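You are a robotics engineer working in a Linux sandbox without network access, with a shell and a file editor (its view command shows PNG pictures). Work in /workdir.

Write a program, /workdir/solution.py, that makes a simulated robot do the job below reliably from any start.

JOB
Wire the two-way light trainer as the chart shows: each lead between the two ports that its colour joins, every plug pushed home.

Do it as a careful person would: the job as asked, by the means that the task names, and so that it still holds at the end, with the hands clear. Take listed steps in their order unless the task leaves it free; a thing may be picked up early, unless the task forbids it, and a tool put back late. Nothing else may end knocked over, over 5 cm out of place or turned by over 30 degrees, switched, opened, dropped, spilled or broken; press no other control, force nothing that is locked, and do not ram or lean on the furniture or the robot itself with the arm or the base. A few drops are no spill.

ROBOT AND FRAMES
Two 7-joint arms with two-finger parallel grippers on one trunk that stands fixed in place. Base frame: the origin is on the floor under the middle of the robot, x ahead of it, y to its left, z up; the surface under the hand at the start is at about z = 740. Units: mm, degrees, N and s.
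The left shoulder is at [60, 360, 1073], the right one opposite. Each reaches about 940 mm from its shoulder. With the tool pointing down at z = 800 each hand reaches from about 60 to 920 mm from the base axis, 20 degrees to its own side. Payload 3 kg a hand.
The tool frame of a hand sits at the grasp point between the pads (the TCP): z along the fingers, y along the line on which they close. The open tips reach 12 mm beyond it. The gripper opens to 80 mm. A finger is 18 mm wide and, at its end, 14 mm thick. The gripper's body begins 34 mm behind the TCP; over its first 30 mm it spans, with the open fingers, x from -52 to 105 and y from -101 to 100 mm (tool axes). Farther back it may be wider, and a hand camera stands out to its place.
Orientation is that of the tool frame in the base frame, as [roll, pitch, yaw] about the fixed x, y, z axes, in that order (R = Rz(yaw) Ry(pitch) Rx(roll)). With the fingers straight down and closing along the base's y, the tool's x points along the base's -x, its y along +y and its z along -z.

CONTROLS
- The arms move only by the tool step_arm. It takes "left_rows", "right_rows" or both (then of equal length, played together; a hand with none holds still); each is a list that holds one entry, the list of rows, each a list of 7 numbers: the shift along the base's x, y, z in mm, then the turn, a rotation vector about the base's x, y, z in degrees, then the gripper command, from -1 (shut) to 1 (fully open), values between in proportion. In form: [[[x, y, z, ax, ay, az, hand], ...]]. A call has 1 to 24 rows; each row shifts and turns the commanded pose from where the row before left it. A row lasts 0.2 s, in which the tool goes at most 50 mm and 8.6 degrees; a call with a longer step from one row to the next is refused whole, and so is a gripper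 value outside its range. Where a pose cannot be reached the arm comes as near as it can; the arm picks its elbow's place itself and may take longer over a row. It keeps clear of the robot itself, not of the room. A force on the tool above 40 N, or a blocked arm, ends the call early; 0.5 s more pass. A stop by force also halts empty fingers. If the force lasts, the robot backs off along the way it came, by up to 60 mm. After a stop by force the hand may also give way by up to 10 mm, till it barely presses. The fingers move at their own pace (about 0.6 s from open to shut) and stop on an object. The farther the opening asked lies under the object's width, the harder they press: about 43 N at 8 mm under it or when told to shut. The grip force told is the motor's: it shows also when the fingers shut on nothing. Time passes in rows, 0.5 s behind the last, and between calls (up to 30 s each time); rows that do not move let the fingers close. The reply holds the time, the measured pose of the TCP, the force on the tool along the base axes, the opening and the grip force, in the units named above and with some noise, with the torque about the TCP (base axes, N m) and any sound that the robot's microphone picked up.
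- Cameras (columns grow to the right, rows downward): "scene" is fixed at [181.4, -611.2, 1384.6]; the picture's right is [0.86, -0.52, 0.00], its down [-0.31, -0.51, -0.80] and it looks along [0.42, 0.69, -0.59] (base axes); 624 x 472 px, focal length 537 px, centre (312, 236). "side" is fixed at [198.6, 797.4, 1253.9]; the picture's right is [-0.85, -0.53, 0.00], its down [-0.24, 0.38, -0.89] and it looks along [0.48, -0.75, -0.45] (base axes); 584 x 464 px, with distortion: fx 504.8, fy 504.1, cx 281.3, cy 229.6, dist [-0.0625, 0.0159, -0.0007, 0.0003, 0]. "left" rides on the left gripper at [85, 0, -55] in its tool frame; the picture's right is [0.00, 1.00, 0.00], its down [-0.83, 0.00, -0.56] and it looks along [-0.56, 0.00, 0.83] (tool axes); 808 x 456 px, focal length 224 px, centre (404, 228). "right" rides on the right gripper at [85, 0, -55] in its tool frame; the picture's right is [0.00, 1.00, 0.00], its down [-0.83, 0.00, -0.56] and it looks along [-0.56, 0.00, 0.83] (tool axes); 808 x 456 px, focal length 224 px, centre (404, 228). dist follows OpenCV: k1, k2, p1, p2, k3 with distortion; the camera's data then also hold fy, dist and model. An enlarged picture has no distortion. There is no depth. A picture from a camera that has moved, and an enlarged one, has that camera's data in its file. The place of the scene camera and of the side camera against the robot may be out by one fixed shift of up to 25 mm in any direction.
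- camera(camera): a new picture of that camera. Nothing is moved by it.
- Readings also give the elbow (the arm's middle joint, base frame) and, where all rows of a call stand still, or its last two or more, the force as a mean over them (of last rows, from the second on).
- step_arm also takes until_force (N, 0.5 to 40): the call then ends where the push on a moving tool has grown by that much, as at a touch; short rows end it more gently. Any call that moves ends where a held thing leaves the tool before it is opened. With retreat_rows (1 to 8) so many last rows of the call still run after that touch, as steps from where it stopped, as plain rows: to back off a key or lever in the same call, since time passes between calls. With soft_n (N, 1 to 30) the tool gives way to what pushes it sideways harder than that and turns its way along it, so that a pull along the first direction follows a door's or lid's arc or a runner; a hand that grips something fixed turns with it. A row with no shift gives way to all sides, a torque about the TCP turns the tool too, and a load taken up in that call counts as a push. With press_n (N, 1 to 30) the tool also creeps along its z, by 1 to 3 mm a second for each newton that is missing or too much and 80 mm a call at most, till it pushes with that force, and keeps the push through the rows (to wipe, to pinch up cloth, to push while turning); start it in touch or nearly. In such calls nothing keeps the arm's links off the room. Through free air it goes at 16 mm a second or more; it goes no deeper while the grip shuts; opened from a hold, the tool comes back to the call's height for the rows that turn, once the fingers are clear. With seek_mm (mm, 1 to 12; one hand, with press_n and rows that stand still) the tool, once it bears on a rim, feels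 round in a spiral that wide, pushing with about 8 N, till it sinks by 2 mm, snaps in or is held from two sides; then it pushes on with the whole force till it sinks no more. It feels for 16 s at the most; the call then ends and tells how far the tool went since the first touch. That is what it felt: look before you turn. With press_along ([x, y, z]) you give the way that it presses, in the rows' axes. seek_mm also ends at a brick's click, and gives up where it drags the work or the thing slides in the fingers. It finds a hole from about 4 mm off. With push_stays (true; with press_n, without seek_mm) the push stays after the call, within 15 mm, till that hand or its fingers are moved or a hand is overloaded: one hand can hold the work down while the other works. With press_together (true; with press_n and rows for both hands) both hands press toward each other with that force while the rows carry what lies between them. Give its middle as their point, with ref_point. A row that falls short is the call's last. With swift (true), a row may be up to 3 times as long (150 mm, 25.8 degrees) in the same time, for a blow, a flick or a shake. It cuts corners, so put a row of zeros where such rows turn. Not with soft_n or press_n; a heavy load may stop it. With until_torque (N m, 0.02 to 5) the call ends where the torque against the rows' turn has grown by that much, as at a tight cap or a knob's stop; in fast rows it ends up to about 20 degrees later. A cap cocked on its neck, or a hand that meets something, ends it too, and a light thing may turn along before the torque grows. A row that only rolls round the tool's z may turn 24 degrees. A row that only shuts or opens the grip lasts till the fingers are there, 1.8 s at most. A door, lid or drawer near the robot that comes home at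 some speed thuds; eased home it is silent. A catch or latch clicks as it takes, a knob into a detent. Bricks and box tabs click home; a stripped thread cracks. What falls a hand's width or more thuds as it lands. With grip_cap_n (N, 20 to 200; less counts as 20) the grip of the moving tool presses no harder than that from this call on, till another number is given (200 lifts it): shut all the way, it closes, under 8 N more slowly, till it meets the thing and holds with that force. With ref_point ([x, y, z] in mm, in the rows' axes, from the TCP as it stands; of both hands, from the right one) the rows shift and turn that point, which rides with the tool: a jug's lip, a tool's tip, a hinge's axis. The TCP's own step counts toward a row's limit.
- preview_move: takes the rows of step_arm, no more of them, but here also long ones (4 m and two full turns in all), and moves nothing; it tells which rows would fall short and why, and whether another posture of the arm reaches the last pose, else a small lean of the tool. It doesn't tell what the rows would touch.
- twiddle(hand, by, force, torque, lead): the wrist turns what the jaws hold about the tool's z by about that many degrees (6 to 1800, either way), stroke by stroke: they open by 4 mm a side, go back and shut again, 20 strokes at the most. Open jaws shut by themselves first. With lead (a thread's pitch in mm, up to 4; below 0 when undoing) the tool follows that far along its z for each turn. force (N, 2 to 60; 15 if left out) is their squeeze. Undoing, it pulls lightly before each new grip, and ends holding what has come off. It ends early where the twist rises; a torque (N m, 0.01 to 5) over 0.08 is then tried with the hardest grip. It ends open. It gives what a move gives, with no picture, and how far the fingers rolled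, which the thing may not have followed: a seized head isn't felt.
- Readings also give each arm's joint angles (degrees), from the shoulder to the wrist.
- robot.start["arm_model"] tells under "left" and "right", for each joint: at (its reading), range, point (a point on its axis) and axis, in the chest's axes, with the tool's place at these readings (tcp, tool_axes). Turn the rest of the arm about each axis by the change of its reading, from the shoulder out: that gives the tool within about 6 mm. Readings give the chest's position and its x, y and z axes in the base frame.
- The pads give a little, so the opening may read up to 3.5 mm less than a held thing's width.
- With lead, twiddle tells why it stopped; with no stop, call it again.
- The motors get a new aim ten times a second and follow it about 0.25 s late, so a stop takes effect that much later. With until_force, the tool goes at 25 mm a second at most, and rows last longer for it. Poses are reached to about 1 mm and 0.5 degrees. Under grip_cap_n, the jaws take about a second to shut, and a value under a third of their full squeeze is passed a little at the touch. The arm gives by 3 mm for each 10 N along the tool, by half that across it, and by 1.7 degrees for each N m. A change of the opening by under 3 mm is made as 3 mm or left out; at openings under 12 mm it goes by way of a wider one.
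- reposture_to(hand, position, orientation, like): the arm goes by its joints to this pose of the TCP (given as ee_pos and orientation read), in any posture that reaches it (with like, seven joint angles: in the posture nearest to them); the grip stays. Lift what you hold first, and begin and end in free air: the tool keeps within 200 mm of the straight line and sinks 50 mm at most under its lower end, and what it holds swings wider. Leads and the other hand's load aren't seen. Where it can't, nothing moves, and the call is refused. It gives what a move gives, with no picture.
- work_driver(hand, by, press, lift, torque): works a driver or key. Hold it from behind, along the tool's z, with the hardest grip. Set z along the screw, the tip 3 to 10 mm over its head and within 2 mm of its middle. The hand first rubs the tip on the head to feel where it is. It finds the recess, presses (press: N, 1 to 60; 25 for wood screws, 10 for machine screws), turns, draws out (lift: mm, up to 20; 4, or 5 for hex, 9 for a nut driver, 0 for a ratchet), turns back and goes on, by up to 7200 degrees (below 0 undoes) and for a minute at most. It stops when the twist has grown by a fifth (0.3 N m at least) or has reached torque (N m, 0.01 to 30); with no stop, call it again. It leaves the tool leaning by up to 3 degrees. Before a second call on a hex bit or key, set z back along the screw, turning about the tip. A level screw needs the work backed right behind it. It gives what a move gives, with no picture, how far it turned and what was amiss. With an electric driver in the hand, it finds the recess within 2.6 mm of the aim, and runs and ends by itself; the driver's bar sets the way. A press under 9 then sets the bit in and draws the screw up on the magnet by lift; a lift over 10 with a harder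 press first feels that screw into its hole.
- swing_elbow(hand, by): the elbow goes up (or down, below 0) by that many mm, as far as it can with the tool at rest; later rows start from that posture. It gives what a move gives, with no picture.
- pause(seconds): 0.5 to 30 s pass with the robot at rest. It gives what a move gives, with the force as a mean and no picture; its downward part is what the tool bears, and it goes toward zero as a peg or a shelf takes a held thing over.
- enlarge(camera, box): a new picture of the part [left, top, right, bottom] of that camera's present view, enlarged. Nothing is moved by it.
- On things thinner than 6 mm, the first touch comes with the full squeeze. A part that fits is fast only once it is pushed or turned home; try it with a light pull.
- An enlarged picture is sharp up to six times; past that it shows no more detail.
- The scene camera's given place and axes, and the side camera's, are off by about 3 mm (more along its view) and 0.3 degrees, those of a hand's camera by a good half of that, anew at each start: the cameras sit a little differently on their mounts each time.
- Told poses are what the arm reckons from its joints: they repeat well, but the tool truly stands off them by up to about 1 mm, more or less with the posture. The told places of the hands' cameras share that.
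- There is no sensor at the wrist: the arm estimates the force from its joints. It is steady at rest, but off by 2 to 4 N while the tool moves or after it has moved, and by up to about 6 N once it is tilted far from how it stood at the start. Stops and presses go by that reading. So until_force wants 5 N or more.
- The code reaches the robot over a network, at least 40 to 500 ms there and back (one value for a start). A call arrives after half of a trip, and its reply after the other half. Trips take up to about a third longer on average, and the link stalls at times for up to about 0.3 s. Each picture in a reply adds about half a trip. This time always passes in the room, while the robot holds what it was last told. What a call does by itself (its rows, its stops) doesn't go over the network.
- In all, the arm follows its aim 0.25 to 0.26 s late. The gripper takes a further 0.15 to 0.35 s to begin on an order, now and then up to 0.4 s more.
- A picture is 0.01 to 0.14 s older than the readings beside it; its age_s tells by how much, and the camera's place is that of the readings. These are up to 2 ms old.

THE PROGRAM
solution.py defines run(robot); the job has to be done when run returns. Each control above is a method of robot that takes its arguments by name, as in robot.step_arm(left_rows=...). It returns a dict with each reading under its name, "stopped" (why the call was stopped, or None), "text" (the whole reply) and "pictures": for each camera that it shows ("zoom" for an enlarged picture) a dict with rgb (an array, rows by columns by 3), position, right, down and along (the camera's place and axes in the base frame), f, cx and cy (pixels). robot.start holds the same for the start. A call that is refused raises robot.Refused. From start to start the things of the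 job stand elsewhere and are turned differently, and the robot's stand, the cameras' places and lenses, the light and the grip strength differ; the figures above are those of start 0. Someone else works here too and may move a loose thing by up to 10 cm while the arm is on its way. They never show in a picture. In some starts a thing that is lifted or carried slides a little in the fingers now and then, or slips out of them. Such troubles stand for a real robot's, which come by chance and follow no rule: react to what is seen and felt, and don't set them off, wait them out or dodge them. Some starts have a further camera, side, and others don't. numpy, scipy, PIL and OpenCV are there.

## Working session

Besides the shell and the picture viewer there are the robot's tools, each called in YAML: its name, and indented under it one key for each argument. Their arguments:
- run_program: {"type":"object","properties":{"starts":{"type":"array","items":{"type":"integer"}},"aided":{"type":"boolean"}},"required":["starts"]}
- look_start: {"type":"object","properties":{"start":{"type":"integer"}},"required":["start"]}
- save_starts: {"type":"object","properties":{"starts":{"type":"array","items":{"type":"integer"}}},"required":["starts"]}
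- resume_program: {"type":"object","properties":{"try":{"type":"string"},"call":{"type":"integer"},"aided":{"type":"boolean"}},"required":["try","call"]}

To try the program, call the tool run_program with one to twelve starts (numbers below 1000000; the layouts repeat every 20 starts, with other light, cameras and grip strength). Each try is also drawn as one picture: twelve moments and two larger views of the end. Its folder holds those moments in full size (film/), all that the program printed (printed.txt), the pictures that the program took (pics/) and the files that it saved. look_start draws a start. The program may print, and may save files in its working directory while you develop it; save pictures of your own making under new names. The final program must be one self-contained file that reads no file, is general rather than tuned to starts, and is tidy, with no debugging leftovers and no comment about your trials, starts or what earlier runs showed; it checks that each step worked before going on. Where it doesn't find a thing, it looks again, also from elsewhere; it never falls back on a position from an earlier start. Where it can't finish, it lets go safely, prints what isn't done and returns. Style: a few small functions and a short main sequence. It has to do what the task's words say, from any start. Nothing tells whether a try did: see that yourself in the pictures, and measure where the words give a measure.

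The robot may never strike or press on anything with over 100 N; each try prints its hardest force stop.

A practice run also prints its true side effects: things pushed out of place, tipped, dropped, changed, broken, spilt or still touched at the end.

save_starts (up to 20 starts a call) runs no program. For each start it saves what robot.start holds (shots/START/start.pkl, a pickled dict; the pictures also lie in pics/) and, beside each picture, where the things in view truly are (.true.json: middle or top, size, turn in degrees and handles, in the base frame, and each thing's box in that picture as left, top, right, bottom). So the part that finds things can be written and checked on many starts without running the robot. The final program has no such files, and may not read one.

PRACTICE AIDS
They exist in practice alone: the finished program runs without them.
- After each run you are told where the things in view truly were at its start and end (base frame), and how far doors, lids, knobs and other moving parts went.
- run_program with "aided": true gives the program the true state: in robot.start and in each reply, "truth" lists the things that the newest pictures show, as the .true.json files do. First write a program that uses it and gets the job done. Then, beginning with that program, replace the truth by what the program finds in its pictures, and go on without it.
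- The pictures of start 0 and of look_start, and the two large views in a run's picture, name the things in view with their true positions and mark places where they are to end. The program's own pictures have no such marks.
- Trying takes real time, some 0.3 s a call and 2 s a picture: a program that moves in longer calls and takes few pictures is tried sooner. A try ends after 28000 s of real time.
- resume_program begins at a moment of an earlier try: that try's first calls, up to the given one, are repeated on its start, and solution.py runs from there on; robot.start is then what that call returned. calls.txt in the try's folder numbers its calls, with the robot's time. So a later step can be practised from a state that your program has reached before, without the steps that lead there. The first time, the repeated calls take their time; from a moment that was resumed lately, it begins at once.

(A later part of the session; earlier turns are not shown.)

```bash
cd /workdir && wc -l src/*.py && cat src/a_base.py src/f_act.py
```

```text
  289 src/a_base.py
  184 src/b_find.py
  230 src/c_plug.py
  277 src/d_plan.py
  110 src/e_survey.py
  345 src/f_act.py
  127 src/g_fetch.py
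   94 src/h_job.py
 1656 total
"""Wires the two-way light trainer as its chart shows.

A lead is walked from its rack to its ports one plug at a time, so that its other plug always
stands in a hole.  Everything is measured with the hand cameras.
"""
import contextlib
import functools
import heapq
import itertools
from collections import namedtuple

import cv2
import numpy as np
from scipy import ndimage
from scipy.optimize import least_squares, linear_sum_assignment
from scipy.spatial import cKDTree
from scipy.spatial.transform import Rotation as Rot

UP = np.array([0.0, 0.0, 1.0])
TABLE_Z = 740.0

# The trainer: its ports in its own frame (x away from the robot, y to the left).
PORT_NAMES = ['SUPPLY L', 'SUPPLY N', 'SUPPLY E', 'LAMP N', 'LAMP E', 'LAMP L', 'UPSTAIRS L1',
              'UPSTAIRS L2', 'UPSTAIRS COM', 'FUSE IN', 'FUSE OUT', 'METER IN', 'METER OUT',
              'DOWNSTAIRS L1', 'DOWNSTAIRS L2', 'DOWNSTAIRS COM']
PORTS = np.array([(55, y) for y in (148, 112, 76, 36, 0, -36, -76, -112, -148)]
                 + [(-55, y) for y in (132, 92, 20, -20, -76, -112, -148)], float)
PORT_RADIUS = 7.5
PANEL_HEIGHT = 40.0
FACE = ((-82, 138), (-170, 170))

# A rack: its top and its holes in its own frame.
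RACK_SIZE = np.array([305.0, 170.0])
RACK_HOLES = np.array([(x, y) for x in (-127.5, -42.5, 42.5, 127.5) for y in (-65, 65)])
RACK_HEIGHT = 22.0

# The chart: an A3 sheet that leans back and shows the ports as dots.
CHART_SCALE = 1.135
CHART_HALF_WIDTH = 210.0

# The hand, in its own frame.
FINGERTIP = np.array([0.0, 0.0, 12.0])
FREE_SIGHT = np.array([-0.35, 0.0, 0.94])
WRIST_ANGLES = np.arange(-195.0, 106.0, 12.0)
MAX_STRETCH = 712.0
TRAVEL_Z = 985.0


class Trouble(Exception):
    """A step did not work."""


class Snagged(Exception):
    """A lead hangs on a hand, which therefore has to stay where it is."""


def unit(v):
    return v / np.linalg.norm(v, axis=-1, keepdims=True)


def turn2(angle):
    return np.array([[np.cos(angle), -np.sin(angle)], [np.sin(angle), np.cos(angle)]])


def wrap(degrees):
    return (degrees + 180) % 360 - 180


def bearing(v):
    return np.degrees(np.arctan2(v[..., 1], v[..., 0]))


def at_height(xy, z):
    xy = np.asarray(xy, float)[..., :2]
    return np.concatenate([xy, np.full(xy.shape[:-1] + (1,), float(z))], axis=-1)


def heading(yaw):
    yaw = np.radians(yaw)
    return np.stack([np.cos(yaw), np.sin(yaw), 0 * yaw], axis=-1)


def tool_axes(yaw, lean):
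    """A hand's axes as rows: fingers down, the camera looking towards `yaw`, its side raised by `lean`."""
    yaw, lean = np.broadcast_arrays(yaw, np.radians(lean))
    back, cos, sin = -heading(yaw), np.cos(lean)[..., None], np.sin(lean)[..., None]
    return np.stack([cos * back + sin * UP, heading(yaw + 90), sin * back - cos * UP], axis=-2)


def attitude(yaw, lean=0.0):
    return Rot.from_matrix(tool_axes(yaw, lean).T)


def lattice(*ranges):
    """All combinations of values from (half width, step) ranges round zero."""
    axes = [np.arange(-round(half / step), round(half / step) + 1) * step for half, step in ranges]
    return np.stack(np.meshgrid(*axes, indexing='ij'), axis=-1).reshape(-1, len(axes))


def placed(points, pose):
    """Points of a level thing in the base frame, for its pose: x, y, z of its top and its turn."""
    return at_height(points @ turn2(pose[3]).T + pose[:2], pose[2])


def tint(rgb, white):
    """A colour as three numbers that change little with the light."""
    red, green, blue = np.moveaxis(np.log(150 * rgb / white + 4), -1, 0)
    return np.stack([red - green, green - blue, 0.6 * np.maximum.reduce([red, green, blue])], axis=-1)


class View:
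    """A picture with its camera's place in the base frame."""

    def __init__(self, picture, mount=np.zeros(6), pixels=True):
        self.picture = picture
        self.rgb = np.asarray(picture['rgb'], np.float32) if pixels else None
        told = np.array([picture['right'], picture['down'], picture['along']], float)
        self.axes = Rot.from_rotvec(mount[3:], degrees=True).as_matrix() @ told
        self.origin = np.asarray(picture['position'], float) + mount[:3] @ told
        self.f = picture['f']
        self.centre = np.array([picture['cx'], picture['cy']], float)

    def project(self, points):
        v = (np.asarray(points, float) - self.origin) @ self.axes.T
        return self.centre + self.f * v[..., :2] / np.maximum(v[..., 2:], 1e-3)

    def rays(self, pixels):
        v = (np.asarray(pixels, float) - self.centre) / self.f
        return unit(v @ self.axes[:2] + self.axes[2])

    def on_level(self, pixels, z):
        rays = self.rays(pixels)
        return self.origin + rays * (z - self.origin[2]) / rays[..., 2:]

    def read(self, pixels, image=None):
        """Interpolated picture values; NaN outside the picture."""
        image = self.rgb if image is None else image
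        flat = np.clip(np.reshape(pixels, (-1, 2)) - 0.5, -9, 9999).astype(np.float32)
        count = len(flat)
        grid = np.pad(flat, ((0, -count % 256), (0, 0))).reshape(-1, 256, 2)
        values = cv2.remap(image, grid, None, cv2.INTER_LINEAR, borderValue=(np.nan,) * 4)
        return values.reshape(grid.shape[0] * 256, -1)[:count].reshape(
            np.shape(pixels)[:-1] + image.shape[2:])

    def sample(self, points, image=None):
        return self.read(self.project(points), image)

    def from_above(self, low, high, z, step=1.0):
        """The level z as a map: index [i, j] lies at low + step * (i, j)."""
        grid = np.mgrid[low[0]:high[0]:step, low[1]:high[1]:step].transpose(1, 2, 0)
        return self.sample(at_height(grid, z))


class Hand:
    """One arm with its gripper and camera."""

    def __init__(self, robot, name):
        self.robot, self.name = robot, name
        self.side = 1 if name == 'left' else -1
        self.shoulder = np.add(robot.start['arm_model'][name]['point'][0], robot.start['chest position'])
        self.mount = np.zeros(6)
        self.white = np.ones(3)
        self.opening = 80.0
        self.heard = ''
        self.take(robot.start)
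        picture, inward = robot.start['pictures'][name], self.rot.inv().apply
        self.camera = {key: inward(picture[key]) for key in ('right', 'down', 'along')}  # in the hand's own frame
        self.camera['position'] = inward(picture['position'] - self.pos)
        self.eye = self.own(View(picture))

    def take(self, reply):
        self.reply = reply
        self.heard += reply.get('heard') or ''
        self.pos = np.array(reply[self.name + '_ee_pos'], float)
        self.rot = Rot.from_euler('xyz', reply[self.name + '_orientation'], degrees=True)
        self.force = np.array(reply[self.name + '_contact_force'], float)
        self.width = reply[self.name + '_grip_width']
        self.joints = reply[self.name + '_joint angles']

    def own(self, view):
        """One of its camera's views, in the hand's own frame."""
        return View({**view.picture, **self.camera}, self.mount)

    def yaw_for(self, pos, wrist):
        """The yaw at `pos` for that angle of the last joint."""
        return bearing(pos - self.shoulder) + self.side * wrist

    @property
    def yaw(self):
        """The present yaw, counted so that the wrist can turn straight on to any other."""
        middle = self.yaw_for(self.pos, np.mean(WRIST_ANGLES))
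        return middle + wrap(bearing(self.rot.apply([0, 1, 0])) - 90 - middle)

    @property
    def lean(self):
        return np.degrees(np.arcsin(self.rot.apply([1, 0, 0])[2]))

    def stretch(self, pos, pointing):
        """How far the wrist is from the shoulder with the fingers there, pointing that way."""
        arm = pos - 210 * pointing - self.shoulder
        along = (arm * pointing).sum(axis=-1)
        return np.hypot(along, np.linalg.norm(arm - along[..., None] * pointing, axis=-1) - 88)

    def within_reach(self, pos, rot):
        """That pose, drawn in towards the shoulder if the arm would not reach it."""
        excess = max(self.stretch(pos, rot.apply(UP)) - MAX_STRETCH, 0)
        return pos - 1.1 * excess * unit(at_height(pos - self.shoulder, 0)), rot

    def play(self, steps, **options):
        """Plays rows of shift and turn; False if the arm was stopped on the way."""
        rows = [[float(v) for v in step] + [self.opening / 40 - 1] for step in steps]
        for first in range(0, len(rows), 24):
            self.take(self.robot.step_arm(**{self.name + '_rows': [rows[first:first + 24]]}, **options))
            if self.reply['stopped']:
                return False
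        return True

    def follow(self, poses, stride=40.0, **options):
        steps, pos, rot = [], self.pos, self.rot
        for next_pos, next_rot in poses:
            step = np.r_[next_pos - pos, (next_rot * rot.inv()).as_rotvec(degrees=True)]
            count = int(max(np.linalg.norm(step[:3]) / stride, np.linalg.norm(step[3:]) / 8.4)) + 1
            steps += [step / count] * count
            pos, rot = np.asarray(next_pos, float), next_rot
        return self.play(steps, **options)

    def go(self, pos, rot=None, **options):
        return self.follow([(pos, self.rot if rot is None else rot)], **options)

    def travel(self, pos, yaw, lean=0.0):
        """Goes to a pose over the leads: up, across and down.  False if it did not get there."""
        first = np.r_[self.pos[:2], max(self.pos[2], TRAVEL_Z), self.yaw, self.lean]
        last = np.r_[pos[:2], max(pos[2], TRAVEL_Z), yaw, lean]
        count = int(max(np.linalg.norm((last - first)[:3]) / 45, np.linalg.norm((last - first)[3:]) / 8.2)) + 1
        poses = [(q[:3], attitude(*q[3:])) for q in np.linspace(first, last, count + 1)] + [(pos, attitude(yaw, lean))]
        self.follow([self.within_reach(*pose) for pose in poses], stride=46)
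        return self.is_at(*poses[-1])

    def straighten(self):
        """Undoes the twist that the upper arm gathers as the hand turns to and fro."""
        if abs(self.joints[2]) < 25:
            return
        self.go(*self.within_reach(at_height(self.pos, 1070), self.rot))
        outward = bearing(self.pos - self.shoulder)
        like = [-self.side * outward, 20, 0, 110, 0, 50, self.side * (self.yaw - outward)]
        try:
            self.take(self.robot.reposture_to(hand=self.name, position=self.pos.tolist(), like=[float(v) for v in like],
                                              orientation=self.rot.as_euler('xyz', degrees=True).tolist()))
        except self.robot.Refused as refusal:
            dlog('note', 'refused', refusal)
        dlog('straight', np.array(self.joints), self.reply['stopped'])

    def is_at(self, pos, rot):
        return np.linalg.norm(self.pos - pos) < 12 and (self.rot * rot.inv()).magnitude() < 0.05

    def glide(self, points, force):
        """Goes through the points slowly; False if it met that force on the way."""
        return self.follow([self.within_reach(point, self.rot) for point in points], stride=10, until_force=force)

    def creep(self, points, force):
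        """The same more slowly still, so that it stops before a taut lead draws a plug."""
        return self.follow([self.within_reach(point, self.rot) for point in points], stride=2.4, until_force=force)

    def press(self, poses, force):
        """Goes through the poses in small steps while it presses down with that force."""
        return self.follow([(self.pos, self.rot)] * 3 + poses, stride=1.6, press_n=force, press_along=[0, 0, -1])

    def grip(self, opening):
        self.opening = opening
        self.play([np.zeros(6)])

    def box_round(self, target, height):
        """The part of the camera's picture that shows `height` mm at `target`."""
        spot = self.rot.inv().apply(target - self.pos)
        size = np.array(self.eye.rgb.shape[1::-1])
        part = size * min(1.0, self.eye.f * height / np.linalg.norm(spot - self.eye.origin) / size[1])
        corner = np.clip(self.eye.project(spot) - part / 2, 0, size - part)
        return [int(v) for v in (*corner, *(corner + part))]

    def look(self, box=None):
        reply = self.robot.camera(camera=self.name) if box is None else self.robot.enlarge(camera=self.name, box=box)
        self.heard += reply.get('heard') or ''
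        place = self.pos + self.rot.apply(self.camera['position'])  # so that sight and motion share one frame
        return View({**reply['pictures'][self.name if box is None else 'zoom'], 'position': place}, self.mount)

    def look_from(self, target, yaw, lean, distance, height):
        """Brings `target` into the part of the picture that the fingers leave free, and looks."""
        self.travel(target - attitude(yaw, lean).apply(self.eye.origin + distance * FREE_SIGHT), yaw, lean)
        return self.look(self.box_round(target, height))


# ---------------------------------------------------------------- moving a plug

MAX_GAP = 0.9  # a plug whose foot stands higher over its port is not home
DITHER = 1.6 * np.array([(0, 0, 0), (0, 0, 0), (1, 0, 0), (-1, 0, 0), (0, 1, 0), (0, -1, 0)])


class HeldPlug:
    """A plug between a hand's fingers.  Its foot, its point and its swing are kept in the hand's frame."""

    def __init__(self, hand, foot, lean, tilt=0.0):
        self.hand, self.lean, self.lowest_lean = hand, lean, min(lean, -8) - 4
        self.take(foot, tilt)

    def take(self, foot, tilt=0.0):
        """Shuts the fingers on the plug whose foot is there."""
        hand = self.hand
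        hand.grip(0)
        dlog('grip', hand.width, hand.force)
        self.foot, self.swing, self.by_neck = hand.rot.inv().apply(foot - hand.pos), tilt - hand.lean, False
        if not 8.5 < hand.width < 14:
            raise Trouble('the fingers did not shut on the plug')

    @property
    def point(self):
        return self.foot - PIN * swung(self.swing)[0]

    @property
    def tip(self):
        return self.hand.pos + self.hand.rot.apply(self.point)

    @property
    def slide(self):
        """How far it has slid out of the fingers."""
        return -self.foot @ swung(self.swing)[0] - GRIP_HEIGHT

    @property
    def box(self):
        return self.hand.box_round(self.hand.pos + self.hand.rot.apply([0, 0, 35 + max(self.slide - 6, 0)]), 84)

    def slid_off(self):
        """True once, when the fingers have slid off the barrel and hold the plug by its neck."""
        if self.hand.width < 1:
            raise Trouble('the plug slipped out of the fingers')
        if self.hand.width > 8 or self.by_neck:
            return False
        self.foot, self.by_neck = -(GRIP_HEIGHT + 18) * swung(self.swing)[0], True
        dlog('note', 'slid', self.hand.width)
        return True

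    def bring(self, place, **options):
        """Brings the tip to `place`, with the plug as nearly upright as the hand has room and reach for."""
        hand = self.hand
        self.slid_off()
        for lean in np.linspace(np.clip(-self.swing, self.lowest_lean, 33), self.lean, 6):
            rot = attitude(hand.yaw, lean)
            if hand.stretch(place - rot.apply(self.point), rot.apply(UP)) < MAX_STRETCH + 4:
                break
        hand.go(place - rot.apply(self.point), rot, **options)

    def pictures(self, *places):
        box, views = self.box, []
        for place in places:
            self.bring(place, stride=15)
            views.append(self.hand.look(box))
        return views

    def measure(self, views):
        """Takes its pose from the views; False if they do not show it clearly."""
        fit = HeldPlugFit([self.hand.own(view) for view in views], self.foot, self.swing)
        clear = fit.quality > 0.52 or (fit.quality > 0.4 and np.linalg.norm(fit.tip - self.point) < 2.5)
        dlog('fit', clear, fit.swing + self.lean, fit.tip - self.point, fit.quality, self.slide, fit.tip)
        if clear:
            self.foot, self.swing = fit.foot, fit.swing
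        return clear

    def rests_on(self, z):
        """Corrects its distance from the camera, knowing that the tip rests on the level z."""
        sight = self.point - self.hand.eye.origin
        self.foot = self.foot + sight * (z - self.tip[2]) / self.hand.rot.apply(sight)[2]


def grasp(bench, lead, hand, hole, yaw, lean, run_up):
    """Grips the lead's plug that stands in that hole.  The hand comes from behind and bends the arch away."""
    def path(*offsets):
        return [foot + (GRIP_HEIGHT + rise) * UP - behind * heading(yaw) for behind, rise in offsets]

    call_up(bench, hand)
    bench.failures.append((hand, hole, yaw))  # till it has worked
    foot, hand.opening = bench.holes[hole], 26.0
    start, ready = path((run_up, 32), (40, 32))
    dtag('pre')
    hand.travel(at_height(start, TRAVEL_Z), yaw, lean)
    hand.straighten()
    if not hand.travel(start, yaw, lean) or (run_up > 40 and not hand.glide([ready], 16)):
        raise Trouble('the hand did not get to the plug')
    if hole < len(PORTS):
        found = bench.track(hand.look())
        foot = bench.holes[hole]
    else:
        view = hand.look(hand.box_round(foot + 15 * UP, 70))
        seen, quality = find_standing_plug(view, foot)
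        dlog('stand', seen - foot, quality, lead.shows(hand, view, seen))
        found, foot = quality > 0.35 and lead.shows(hand, view, seen), (seen + foot) / 2
    if not found and not any(failed == hole for _, failed, _ in bench.failures):
        raise Trouble('the plug was not seen where it was')
    dtag('grasp')
    way = path((30, 30), (16, 22), (6, 11), (0, 0))
    hand.glide(way, 20)
    dtag('open'); hand.look()
    if np.linalg.norm(hand.pos - way[-1]) > 4:
        raise Trouble('the fingers did not get down to the plug')
    return HeldPlug(hand, foot, lean)


def pull(plug):
    """Draws a plug out of its hole and makes sure that it has come along."""
    hand, start = plug.hand, plug.hand.pos
    dtag('pull')
    out = hand.go(start + (PIN + 14) * UP, stride=5) or hand.pos[2] > start[2] + 11
    if out and plug.slid_off():
        dtag('slid')
        out = plug.measure(plug.pictures(plug.tip + 16 * UP, plug.tip + 28 * UP))
        if not out:
            hand.glide([start + 20 * UP], 8)
    if not out:
        raise Trouble('the plug did not come out')


def carrying_poses(bench, move):
    """The hand's poses on its way round the lead's other plug."""
    count = int(max(abs(move.place_yaw - move.pick_yaw) / 6.4, abs(move.swing) / 10, 12)) + 2
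    points, turned = route(*bench.holes[[move.source, move.target, move.anchor]], move.swing, count)
    yaws = move.pick_yaw + turned * (move.place_yaw - move.pick_yaw)
    return [move.hand.within_reach(point + GRIP_HEIGHT * UP, attitude(yaw, move.lean))
            for point, yaw in zip(points, yaws)]


def carry(plug, poses):
    """Carries the plug through the poses, but not on where its lead pulls tight; gives how many it passed."""
    hand, passed = plug.hand, 0
    dtag('carry')
    for _ in range(3):
        plug.slid_off()
        lift = max(plug.slide - 4, 0) * UP
        if hand.follow([(pos + lift, rot) for pos, rot in poses[passed:]], stride=12, until_force=9):
            dlog('carried', hand.width, hand.force, np.array(hand.joints))
            return len(poses)
        passed = np.argmin([np.linalg.norm(pos + lift - hand.pos) + 100 * (rot * hand.rot.inv()).magnitude()
                            for pos, rot in poses])
        dlog('note', 'tight', passed, len(poses), hand.pos - poses[0][0], hand.force)
        if np.linalg.norm(hand.force) > 9:
            break
    return passed


def find_port(bench, hand, hole, view):
    """Where the view shows the port; if it does not, where the print on the trainer's face puts it."""
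    if hole >= len(PORTS):
        return bench.holes[hole]
    pixel = measure_port(view, bench.holes[hole])
    if pixel is None:
        dtag('wide')
        if bench.track(hand.look()):
            pixel = measure_port(view, bench.holes[hole])
    port = bench.holes[hole]
    dlog('port', pixel is not None, 0 if pixel is None else view.on_level(pixel, port[2]) - port)
    return port if pixel is None else view.on_level(pixel, port[2])


def aim(bench, plug, hole, anchor):
    """Measures the held plug and its port in pictures from several heights; gives the port's place."""
    over = bench.holes[hole] + 19 * UP
    up = UP + 0.45 * unit(at_height(bench.holes[anchor] - over, 0))  # keeps the lead slack
    plug.slid_off()
    dtag('first')
    views = plug.pictures(over + 15 * up, over)
    clear = plug.measure(views)
    port = find_port(bench, plug.hand, hole, views[-1])
    dtag('higher')
    if not clear and not plug.measure(plug.pictures(over + 44 * up, over + 30 * up)):
        plug.measure(plug.pictures(over + 8 * up, port + 8 * UP))
    plug.bring(port + 8 * UP, stride=15)
    return port


def enter(plug, port, depth):
    """Lowers the tip into the port; gives how deep it got."""
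    dtag('enter')
    for _ in range(3):
        plug.bring(port + 3 * UP)
        if np.linalg.norm((plug.tip - port)[:2]) < 0.5:
            break
    if np.linalg.norm((plug.tip - port)[:2]) > 3:
        raise Trouble('the hand did not get to the port')
    plug.bring(port - depth * UP, stride=2.5, until_force=12)
    dlog('enter', port[2] - plug.tip[2], (plug.tip - port)[:2], plug.hand.force)
    return port[2] - plug.tip[2]


def set_upright(plug, port):
    """Swings a plug that has turned between the pads back again, with its tip pressed into the port's mouth."""
    hand = plug.hand
    enter(plug, port, 2.0)
    tip, lean, tilt = plug.tip, hand.lean, plug.swing + hand.lean
    axis = swung(plug.swing)[0]
    arm = (PIVOT - plug.point) @ axis
    pivot = plug.point + arm * axis
    poses = []
    for part in np.linspace(0.2, 1, 5):
        rot, rest = attitude(hand.yaw, lean + part * (plug.lean - lean)), np.radians((1 - part) * tilt)
        poses.append((tip + arm * (np.cos(rest) * UP + np.sin(rest) * heading(hand.yaw)) - rot.apply(pivot), rot))
    dtag('upright')
    hand.press(poses, 7)
    dlog('note', 'upright', tilt, lean, hand.force)
    hand.go(hand.pos + 22 * UP, stride=6)
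    plug.foot, plug.swing = pivot - (arm - PIN) * swung(-plug.lean)[0], -plug.lean


def regrip(plug, port):
    """Stands an entered plug that has slid in the fingers in its port, and grips it lower down."""
    hand = plug.hand
    plug.bring(port - 11 * UP, stride=2.5, until_force=6)
    foot = at_height(port, plug.tip[2] + PIN)
    dtag('regrip'); dlog('note', 'regrip', plug.slide, foot[2] - port[2])
    hand.grip(20.0)
    hand.follow([(foot + GRIP_HEIGHT * UP, attitude(hand.yaw, plug.lean))], stride=5)
    plug.take(foot)


def push_home(plug, port):
    """Pushes an entered plug down till it sits on its port; where it binds, the hand sways while it presses."""
    hand = plug.hand
    hand.heard = ''
    start, sway = hand.pos, heading(hand.yaw)
    inward = unit(at_height(hand.shoulder - start, 0))  # the arm gives outward as it pushes
    way = PIN + 10 + plug.tip[2] - port[2]
    dtag('push')
    hand.follow([(start + 0.5 * way * -UP + 1.5 * inward, hand.rot), (start - way * UP + 1.8 * inward, hand.rot)],
                stride=2.5, until_force=26)
    for step, shift in enumerate((2, -4, 5.5, -7, 8, -9, None)):
        dtag('seat')
        depth, gap = port[2] - plug.tip[2], seat_gap(hand.look(plug.box), port)
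        dlog('push', depth, 'none' if gap is None else gap, bool(hand.reply['stopped']), hand.force, 'snap' in hand.heard)
        if ('snap' in hand.heard and depth > PIN - 1.5) if gap is None else gap < MAX_GAP:
            return True
        if shift is None or depth < 7 or (gap is None and depth > PIN + 2):
            return False
        dtag('wiggle')
        hand.press([(hand.pos + shift * part * np.copysign(1, sway @ inward) * sway, hand.rot)
                    for part in (0.25, 0.5, 0.75, 1, 1)], 21 + step)


def insert(bench, plug, hole, anchor):
    """Puts the held plug into a hole; False if several tries fail."""
    hand = plug.hand
    for attempt, dither in enumerate(DITHER):
        port = aim(bench, plug, hole, anchor)
        for _ in range(3):
            if abs(plug.swing + hand.lean) > 4 or (attempt and abs(plug.swing + plug.lean) > 10):
                set_upright(plug, port)
                port = aim(bench, plug, hole, anchor)
        depth = enter(plug, port + hand.rot.apply(dither), 7.0)
        if depth > 3 and (plug.by_neck or plug.slide > 7):
            regrip(plug, port)
        if depth > 3 and (push_home(plug, port) if hole < len(PORTS) else hand.glide([hand.pos - 9 * UP], 12)):
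            return True
        dtag('miss'); hand.look(plug.box)
        if depth < -1.2:
            plug.rests_on(port[2])
        hand.go(hand.pos + (port[2] + 14 - plug.tip[2]) * UP, stride=6)
    return False


def other_yaw(bench, lead, move):
    """The best yaw at the move's port that is not far from the hand's present one."""
    yaws, cost, _ = Planner(bench, lead).stance_towards(move.hand, move.target, move.anchor)
    return yaws[(cost[LEANS == move.lean] + strain(np.abs(yaws - move.hand.yaw), 30, 60)).argmin()]


def withdraw(bench, hand):
    """Lets go and rises clear of the leads, feeling for any that has caught on a finger or the camera."""
    def rise(z, force):
        return hand.creep([at_height(hand.pos, z)], max(force + min(hand.force[2] + 3, 0), 5))

    dtag('release')
    hand.go(hand.pos + 4 * UP)
    if hand.pos[2] < bench.trainer[2] + 60 and not rise(bench.trainer[2] + 62, 6.5):
        hand.go(hand.pos - 8 * UP)
    low, back, left = hand.pos, -heading(hand.yaw), heading(hand.yaw + 90)
    ways = (RUN_UPS[0] * back, 0 * back, 50 * left, -50 * left, -45 * back, RUN_UPS[-1] * back)
    for force, shift in itertools.product((6.5, 9, 14), ways):
        hand.creep([low + shift, low + shift + 6 * UP], force + 2)
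        if hand.force[2] > -force and rise(TRAVEL_Z - 45, force):
            return
        dlog('note', 'caught', hand.pos - low, hand.force); dtag('caught'); hand.look()
        hand.go(at_height(hand.pos, min(low[2], hand.pos[2])), stride=10)
    raise Snagged('a lead hangs on the %s hand' % hand.name)


def deliver(bench, lead, plug, move):
    """Takes the held plug to its port, or else back to where it came from; gives the hole that it is in."""
    hand, poses = plug.hand, carrying_poses(bench, move)
    passed = carry(plug, poses)
    if passed == len(poses):
        if insert(bench, plug, move.target, move.anchor):
            return move.target
        bench.failures.append((hand, move.target, hand.yaw))
        yaw = other_yaw(bench, lead, move)
        dlog('note', 'reyaw', hand.yaw, yaw)
        hand.follow([(hand.pos + 25 * UP, hand.rot), (hand.pos + 25 * UP, attitude(yaw, move.lean))])
        if insert(bench, plug, move.target, move.anchor):
            return move.target
    dlog('note', 'back', passed)
    hand.follow(poses[1:passed][::-1], stride=12)
    if not insert(bench, plug, move.source, move.anchor):
        plug.bring(bench.holes[move.source] - 5 * UP, stride=2.5, until_force=6)
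        raise Trouble('the plug did not go in')
    return move.source


@contextlib.contextmanager
def working(bench, lead, hand):
    """Whatever happens to a lead's plug in there, the hand lets go and gets clear afterwards."""
    try:
        yield
    finally:
        lead.lost = hand.pos
        hand.grip(24.0 if hand.width > 1 else 50.0)
        withdraw(bench, hand)
        dtag('after'); hand.look()


def move_plug(bench, lead, move):
    """Takes one of a lead's plugs from its hole to a port."""
    dlog('MOVE', lead.name, move.hand.name, np.array(move[1:4]), np.array(move[4:]).round())
    with working(bench, lead, move.hand):
        plug = grasp(bench, lead, move.hand, move.source, move.pick_yaw, move.lean, move.run_up)
        pull(plug)
        lead.holes = frozenset([move.anchor])
        lead.holes |= {deliver(bench, lead, plug, move)}
        if move.source in lead.holes:
            raise Trouble('the plug had to go back')
        lead.twist = move.twist
```

```bash
cd /workdir && cat src/g_fetch.py src/h_job.py
```

```text
# ---------------------------------------------------------------- getting a fallen plug back

DANGLE_Z = 1090.0  # a hand at this height lifts a whole lead clear of the others
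SIDES = ((0, -15), (-60, -15), (60, -15), (-120, 0))  # wrist angles and leans for looking at a place from all round


def nearest_hand(bench, place):
    return min(bench.hands, key=lambda hand: np.linalg.norm(place - hand.shoulder))


def stands_in(bench, lead, hole):
    """Whether one of the lead's plugs is seen standing in that hole."""
    foot = bench.holes[hole]
    hand = nearest_hand(bench, foot)
    call_up(bench, hand)
    for wrist, lean in SIDES:
        dtag('stands')
        view = hand.look_from(foot + MIDDLE * UP, hand.yaw_for(foot, wrist), lean - 8, 250, 110)
        seen, quality = find_standing_plug(view, foot)
        dlog('note', 'stands', hole, quality, lead.shows(hand, view, seen))
        if quality > 0.42 and lead.shows(hand, view, seen):
            return True
    return False


def find_fallen(bench, lead, near, reach):
    """The middle and the axis of a plug of that lead which lies within `reach` of a point."""
    def allowed(points):
        on_face = (points[..., :2] - bench.trainer[:2]) @ turn2(bench.trainer[3])
        over_face = ((on_face > np.min(FACE, axis=1)) & (on_face < np.max(FACE, axis=1))).all(axis=-1)
        free = [np.linalg.norm(points - bench.holes[hole] - 22 * UP, axis=-1) > 22 for hole in lead.holes]
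        return np.all(free + [points[..., 2] > TABLE_Z + over_face * PANEL_HEIGHT, on_face[..., 0] < 210], axis=0)

    hand = nearest_hand(bench, near)
    call_up(bench, hand)
    dtag('search')
    for reach, least in ((reach, 0.2), (30, 0.35)):
        near = at_height(near, bench.racks[0][2])
        views = [hand.look_from(near, hand.yaw_for(near, wrist), lean, 280, 1.2 * reach + 160) for wrist, lean in SIDES]
        score, near, axis = PlugSearch(views, hand.white, lead.colour).find(near, reach, allowed)
        dlog('note', 'found', score, near, axis)
        if score < least:
            raise Trouble('the fallen plug was not found')
    return near, axis


def lay_out(bench, lead):
    """Takes a lead by its standing plug to a rack and drags it out along a free row, where the other can be got at."""
    (hole,), planner = lead.holes, Planner(bench, lead)
    towards = min(set(range(len(bench.holes))) - {hole}, key=lambda other: np.linalg.norm(bench.holes[other] - lead.lost))
    _, hand, inner, outer = min(planner.rack_rows(), key=lambda row: row[0] + planner.best_stance(row[1], hole, towards)[0])
    _, yaw, lean = planner.best_stance(hand, hole, towards)
    dlog('MOVE', lead.name, hand.name, np.array([hole, inner, outer]), np.array([yaw, 0, lean]).round())
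    with working(bench, lead, hand):
        plug = grasp(bench, lead, hand, hole, yaw, lean, RUN_UPS[-1])
        pull(plug)
        lead.holes = frozenset()
        dtag('dangle')
        if not hand.glide([at_height(hand.pos, DANGLE_Z)], 12):
            dlog('note', 'dangle stopped', hand.pos, hand.force)
        hand.look()
        _, yaw, plug.lean = planner.best_stance(hand, inner, outer)
        start, outward = bench.holes[inner], unit(bench.holes[outer] - bench.holes[inner])
        hand.travel(at_height(start + 90 * outward, DANGLE_Z), yaw, plug.lean)
        hand.look()
        for out, up in ((90, 190), (50, 125), (0, 70)):
            hand.glide([start + out * outward + up * UP], 12)
            hand.look()
        if not insert(bench, plug, inner, outer):
            raise Trouble('the plug did not go into the rack')
        lead.holes = frozenset([inner])
    lead.lost = bench.holes[outer] + 20 * outward
    return hand, outer


def pick_up(hand, middle, axis):
    """Grips a lying plug, with the fingers leaning towards its tip."""
    tilt = np.degrees(np.arccos(axis[2]))
    yaw = hand.yaw_for(middle, np.mean(WRIST_ANGLES))
    yaw, lean, hand.opening = yaw + wrap(bearing(axis) - yaw), min(tilt, 24), 32.0
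    goal = middle + 2 * axis - attitude(yaw, lean).apply(PIVOT + [0, 0, 1])
    dtag('pick')
    if not hand.travel(goal + 110 * UP, yaw, lean):
        raise Trouble('the hand did not get to the fallen plug')
    hand.glide([goal + 14 * UP], 12)
    hand.look()
    if not hand.creep([goal], 6):
        hand.go(hand.pos + 1.5 * UP)
    hand.look(); dlog('note', 'picked', tilt, hand.pos - goal, hand.force)
    return HeldPlug(hand, middle - MIDDLE * axis, LEANS[0], tilt)


def stand_up(bench, plug, hole, anchor):
    """Takes a plug that lies across the fingers to a rack's outer hole, swings it upright there and puts it in."""
    hand, port, plug.lowest_lean = plug.hand, bench.holes[hole], LOWEST_LEAN
    yaw = hand.yaw_for(port, np.mean(WRIST_ANGLES))
    yaw += wrap(bearing(bench.holes[anchor] - port) - yaw)
    dtag('stand')
    hand.go(hand.pos + 45 * UP, stride=8)
    hand.look(plug.box)
    hand.go(port + 75 * UP, attitude(yaw, 0), stride=12)
    plug.pictures(port + 25 * UP, port + 8 * UP)
    set_upright(plug, port + 2 * heading(yaw))
    return insert(bench, plug, hole, anchor)


def fetch(bench, lead):
    """Stands a lead that has lost a plug, or both, in a row of a rack again."""
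    while len(lead.holes) < 2:
        if lead.holes:
            hand, outer = lay_out(bench, lead)
            (inner,), (middle, axis) = lead.holes, find_fallen(bench, lead, lead.lost, 110)
        else:
            middle, axis = find_fallen(bench, lead, lead.lost, 220)
            _, hand, inner, outer = min(Planner(bench, lead).rack_rows(),
                                        key=lambda row: row[0] + 20 * (row[1] is not nearest_hand(bench, middle)))
        dlog('MOVE', lead.name, hand.name, np.array([outer, outer, inner]), np.zeros(3))
        with working(bench, lead, hand):
            plug = pick_up(hand, middle, axis)
            if not lead.holes:
                hand.glide([at_height(hand.pos, DANGLE_Z)], 12)
                hand.travel(at_height(bench.holes[outer], DANGLE_Z), hand.yaw)
            if not stand_up(bench, plug, outer, inner):
                raise Trouble('the fallen plug did not go into the rack')
            lead.holes, lead.twist = lead.holes | {outer}, 0.0


# ---------------------------------------------------------------- the job

def wire(bench, lead, goal):
    """Walks a lead to those ports.  Where a step fails, it looks again and plans anew."""
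    for _ in range(7):
        try:
            fetch(bench, lead)
            for move in Planner(bench, lead).walk(goal, lead.twist)[1]:
                move_plug(bench, lead, move)
            return
        except Trouble as trouble:
            print('%s: %s' % (lead.name, trouble))
            dlog('note', 'trouble', trouble)
            look_again(bench)
            lead.holes = frozenset(hole for hole in lead.holes if stands_in(bench, lead, hole))


def inspect(bench, owners):
    """Looks at the ports from several sides: those that never show their lead's plug home, and those seen empty."""
    doubtful, empty = set(owners), set()
    for hand in bench.hands:
        for yaw, lean in ((0, -24), (-35, -24), (35, -24), (-65, -24), (18, -12), (65, -24), (-18, -12)):
            half = [port for port in doubtful - empty if (PORTS[port, 1] >= 0) == (hand.side > 0)]
            if not half:
                break
            call_up(bench, hand)
            dtag('audit')
            view = hand.look_from(bench.holes[half].mean(axis=0), hand.side * yaw, lean, 300, 170)
            bench.track(view)
            for port in half:
                foot = bench.holes[port]
                gap, seen = seat_gap(view, foot), owners[port].shows(hand, view, foot)
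                if seen and gap is not None and gap < MAX_GAP:
                    doubtful.remove(port)
                elif not seen and measure_port(view, foot, 31) is not None:
                    empty.add(port)
            dlog('looked', hand.name, yaw, sorted(doubtful & set(half)), sorted(empty))
    dlog('audit', sorted(doubtful), sorted(empty))
    return doubtful - empty, empty


def press_again(bench, lead, port):
    """Presses on the top of a plug that stands in its port, with the fingers shut."""
    anchor, = lead.holes - {port}
    planner = Planner(bench, lead)
    hand = min(bench.hands, key=lambda hand: planner.best_stance(hand, port, anchor))
    _, yaw, lean = planner.best_stance(hand, port, anchor)
    dlog('MOVE', lead.name, hand.name, np.array([port, port, anchor]), np.array([yaw, yaw, lean]).round())
    call_up(bench, hand)
    hand.opening = 0.0
    top, back = bench.holes[port] + PLUG_HEIGHT * UP - attitude(yaw, lean).apply(FINGERTIP), -heading(yaw)
    dtag('thumb')
    if hand.travel(top + 60 * back + 90 * UP, yaw, lean):
        hand.glide([top + 45 * back + 50 * UP, top + 16 * back + 24 * UP, top + 14 * UP], 12)
        dtag('open'); hand.look(); dlog('note', 'over', hand.pos - top, hand.force)
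        if np.linalg.norm((hand.pos - top)[:2]) < 4:
            hand.follow([(top - 16 * UP, hand.rot)], stride=2.5, until_force=24)
            hand.look(); dlog('note', 'thumb', hand.pos - top, hand.force)
    bench.failures.append((hand, port, yaw))
    withdraw(bench, hand)


def finish(bench):
    """Checks every plug and mends what is amiss; gives what is still not done in the end."""
    for rounds_left in (3, 2, 1, 0):
        owners = {port: lead for lead in bench.leads if lead.holes == lead.ports for port in lead.ports}
        loose, empty = inspect(bench, owners)
        for port in empty:
            owners[port].holes, owners[port].lost = owners[port].holes - {port}, bench.holes[port]
        unwired = [lead for lead in bench.leads if lead.holes != lead.ports]
        if not (loose or unwired) or not rounds_left:
            return (['the plug in %s is not seen home' % PORT_NAMES[port] for port in loose]
                    + [lead.name + ' is not wired' for lead in unwired])
        for port in loose:
            if owners[port] not in unwired:
                press_again(bench, owners[port], port)
        for lead in unwired:
            wire(bench, lead, lead.ports)


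def run(robot):
    hands = [Hand(robot, 'left'), Hand(robot, 'right')]
    try:
        bench = survey(robot, hands)
        for lead, goal in best_order(bench):
            wire(bench, lead, goal)
        undone = finish(bench)
        for hand in hands:
            park(hand)
    except (Trouble, Snagged) as trouble:
        undone = [str(trouble)]
    print('Not done: ' + '; '.join(undone) if undone else 'Done: every lead is in its ports.')
```

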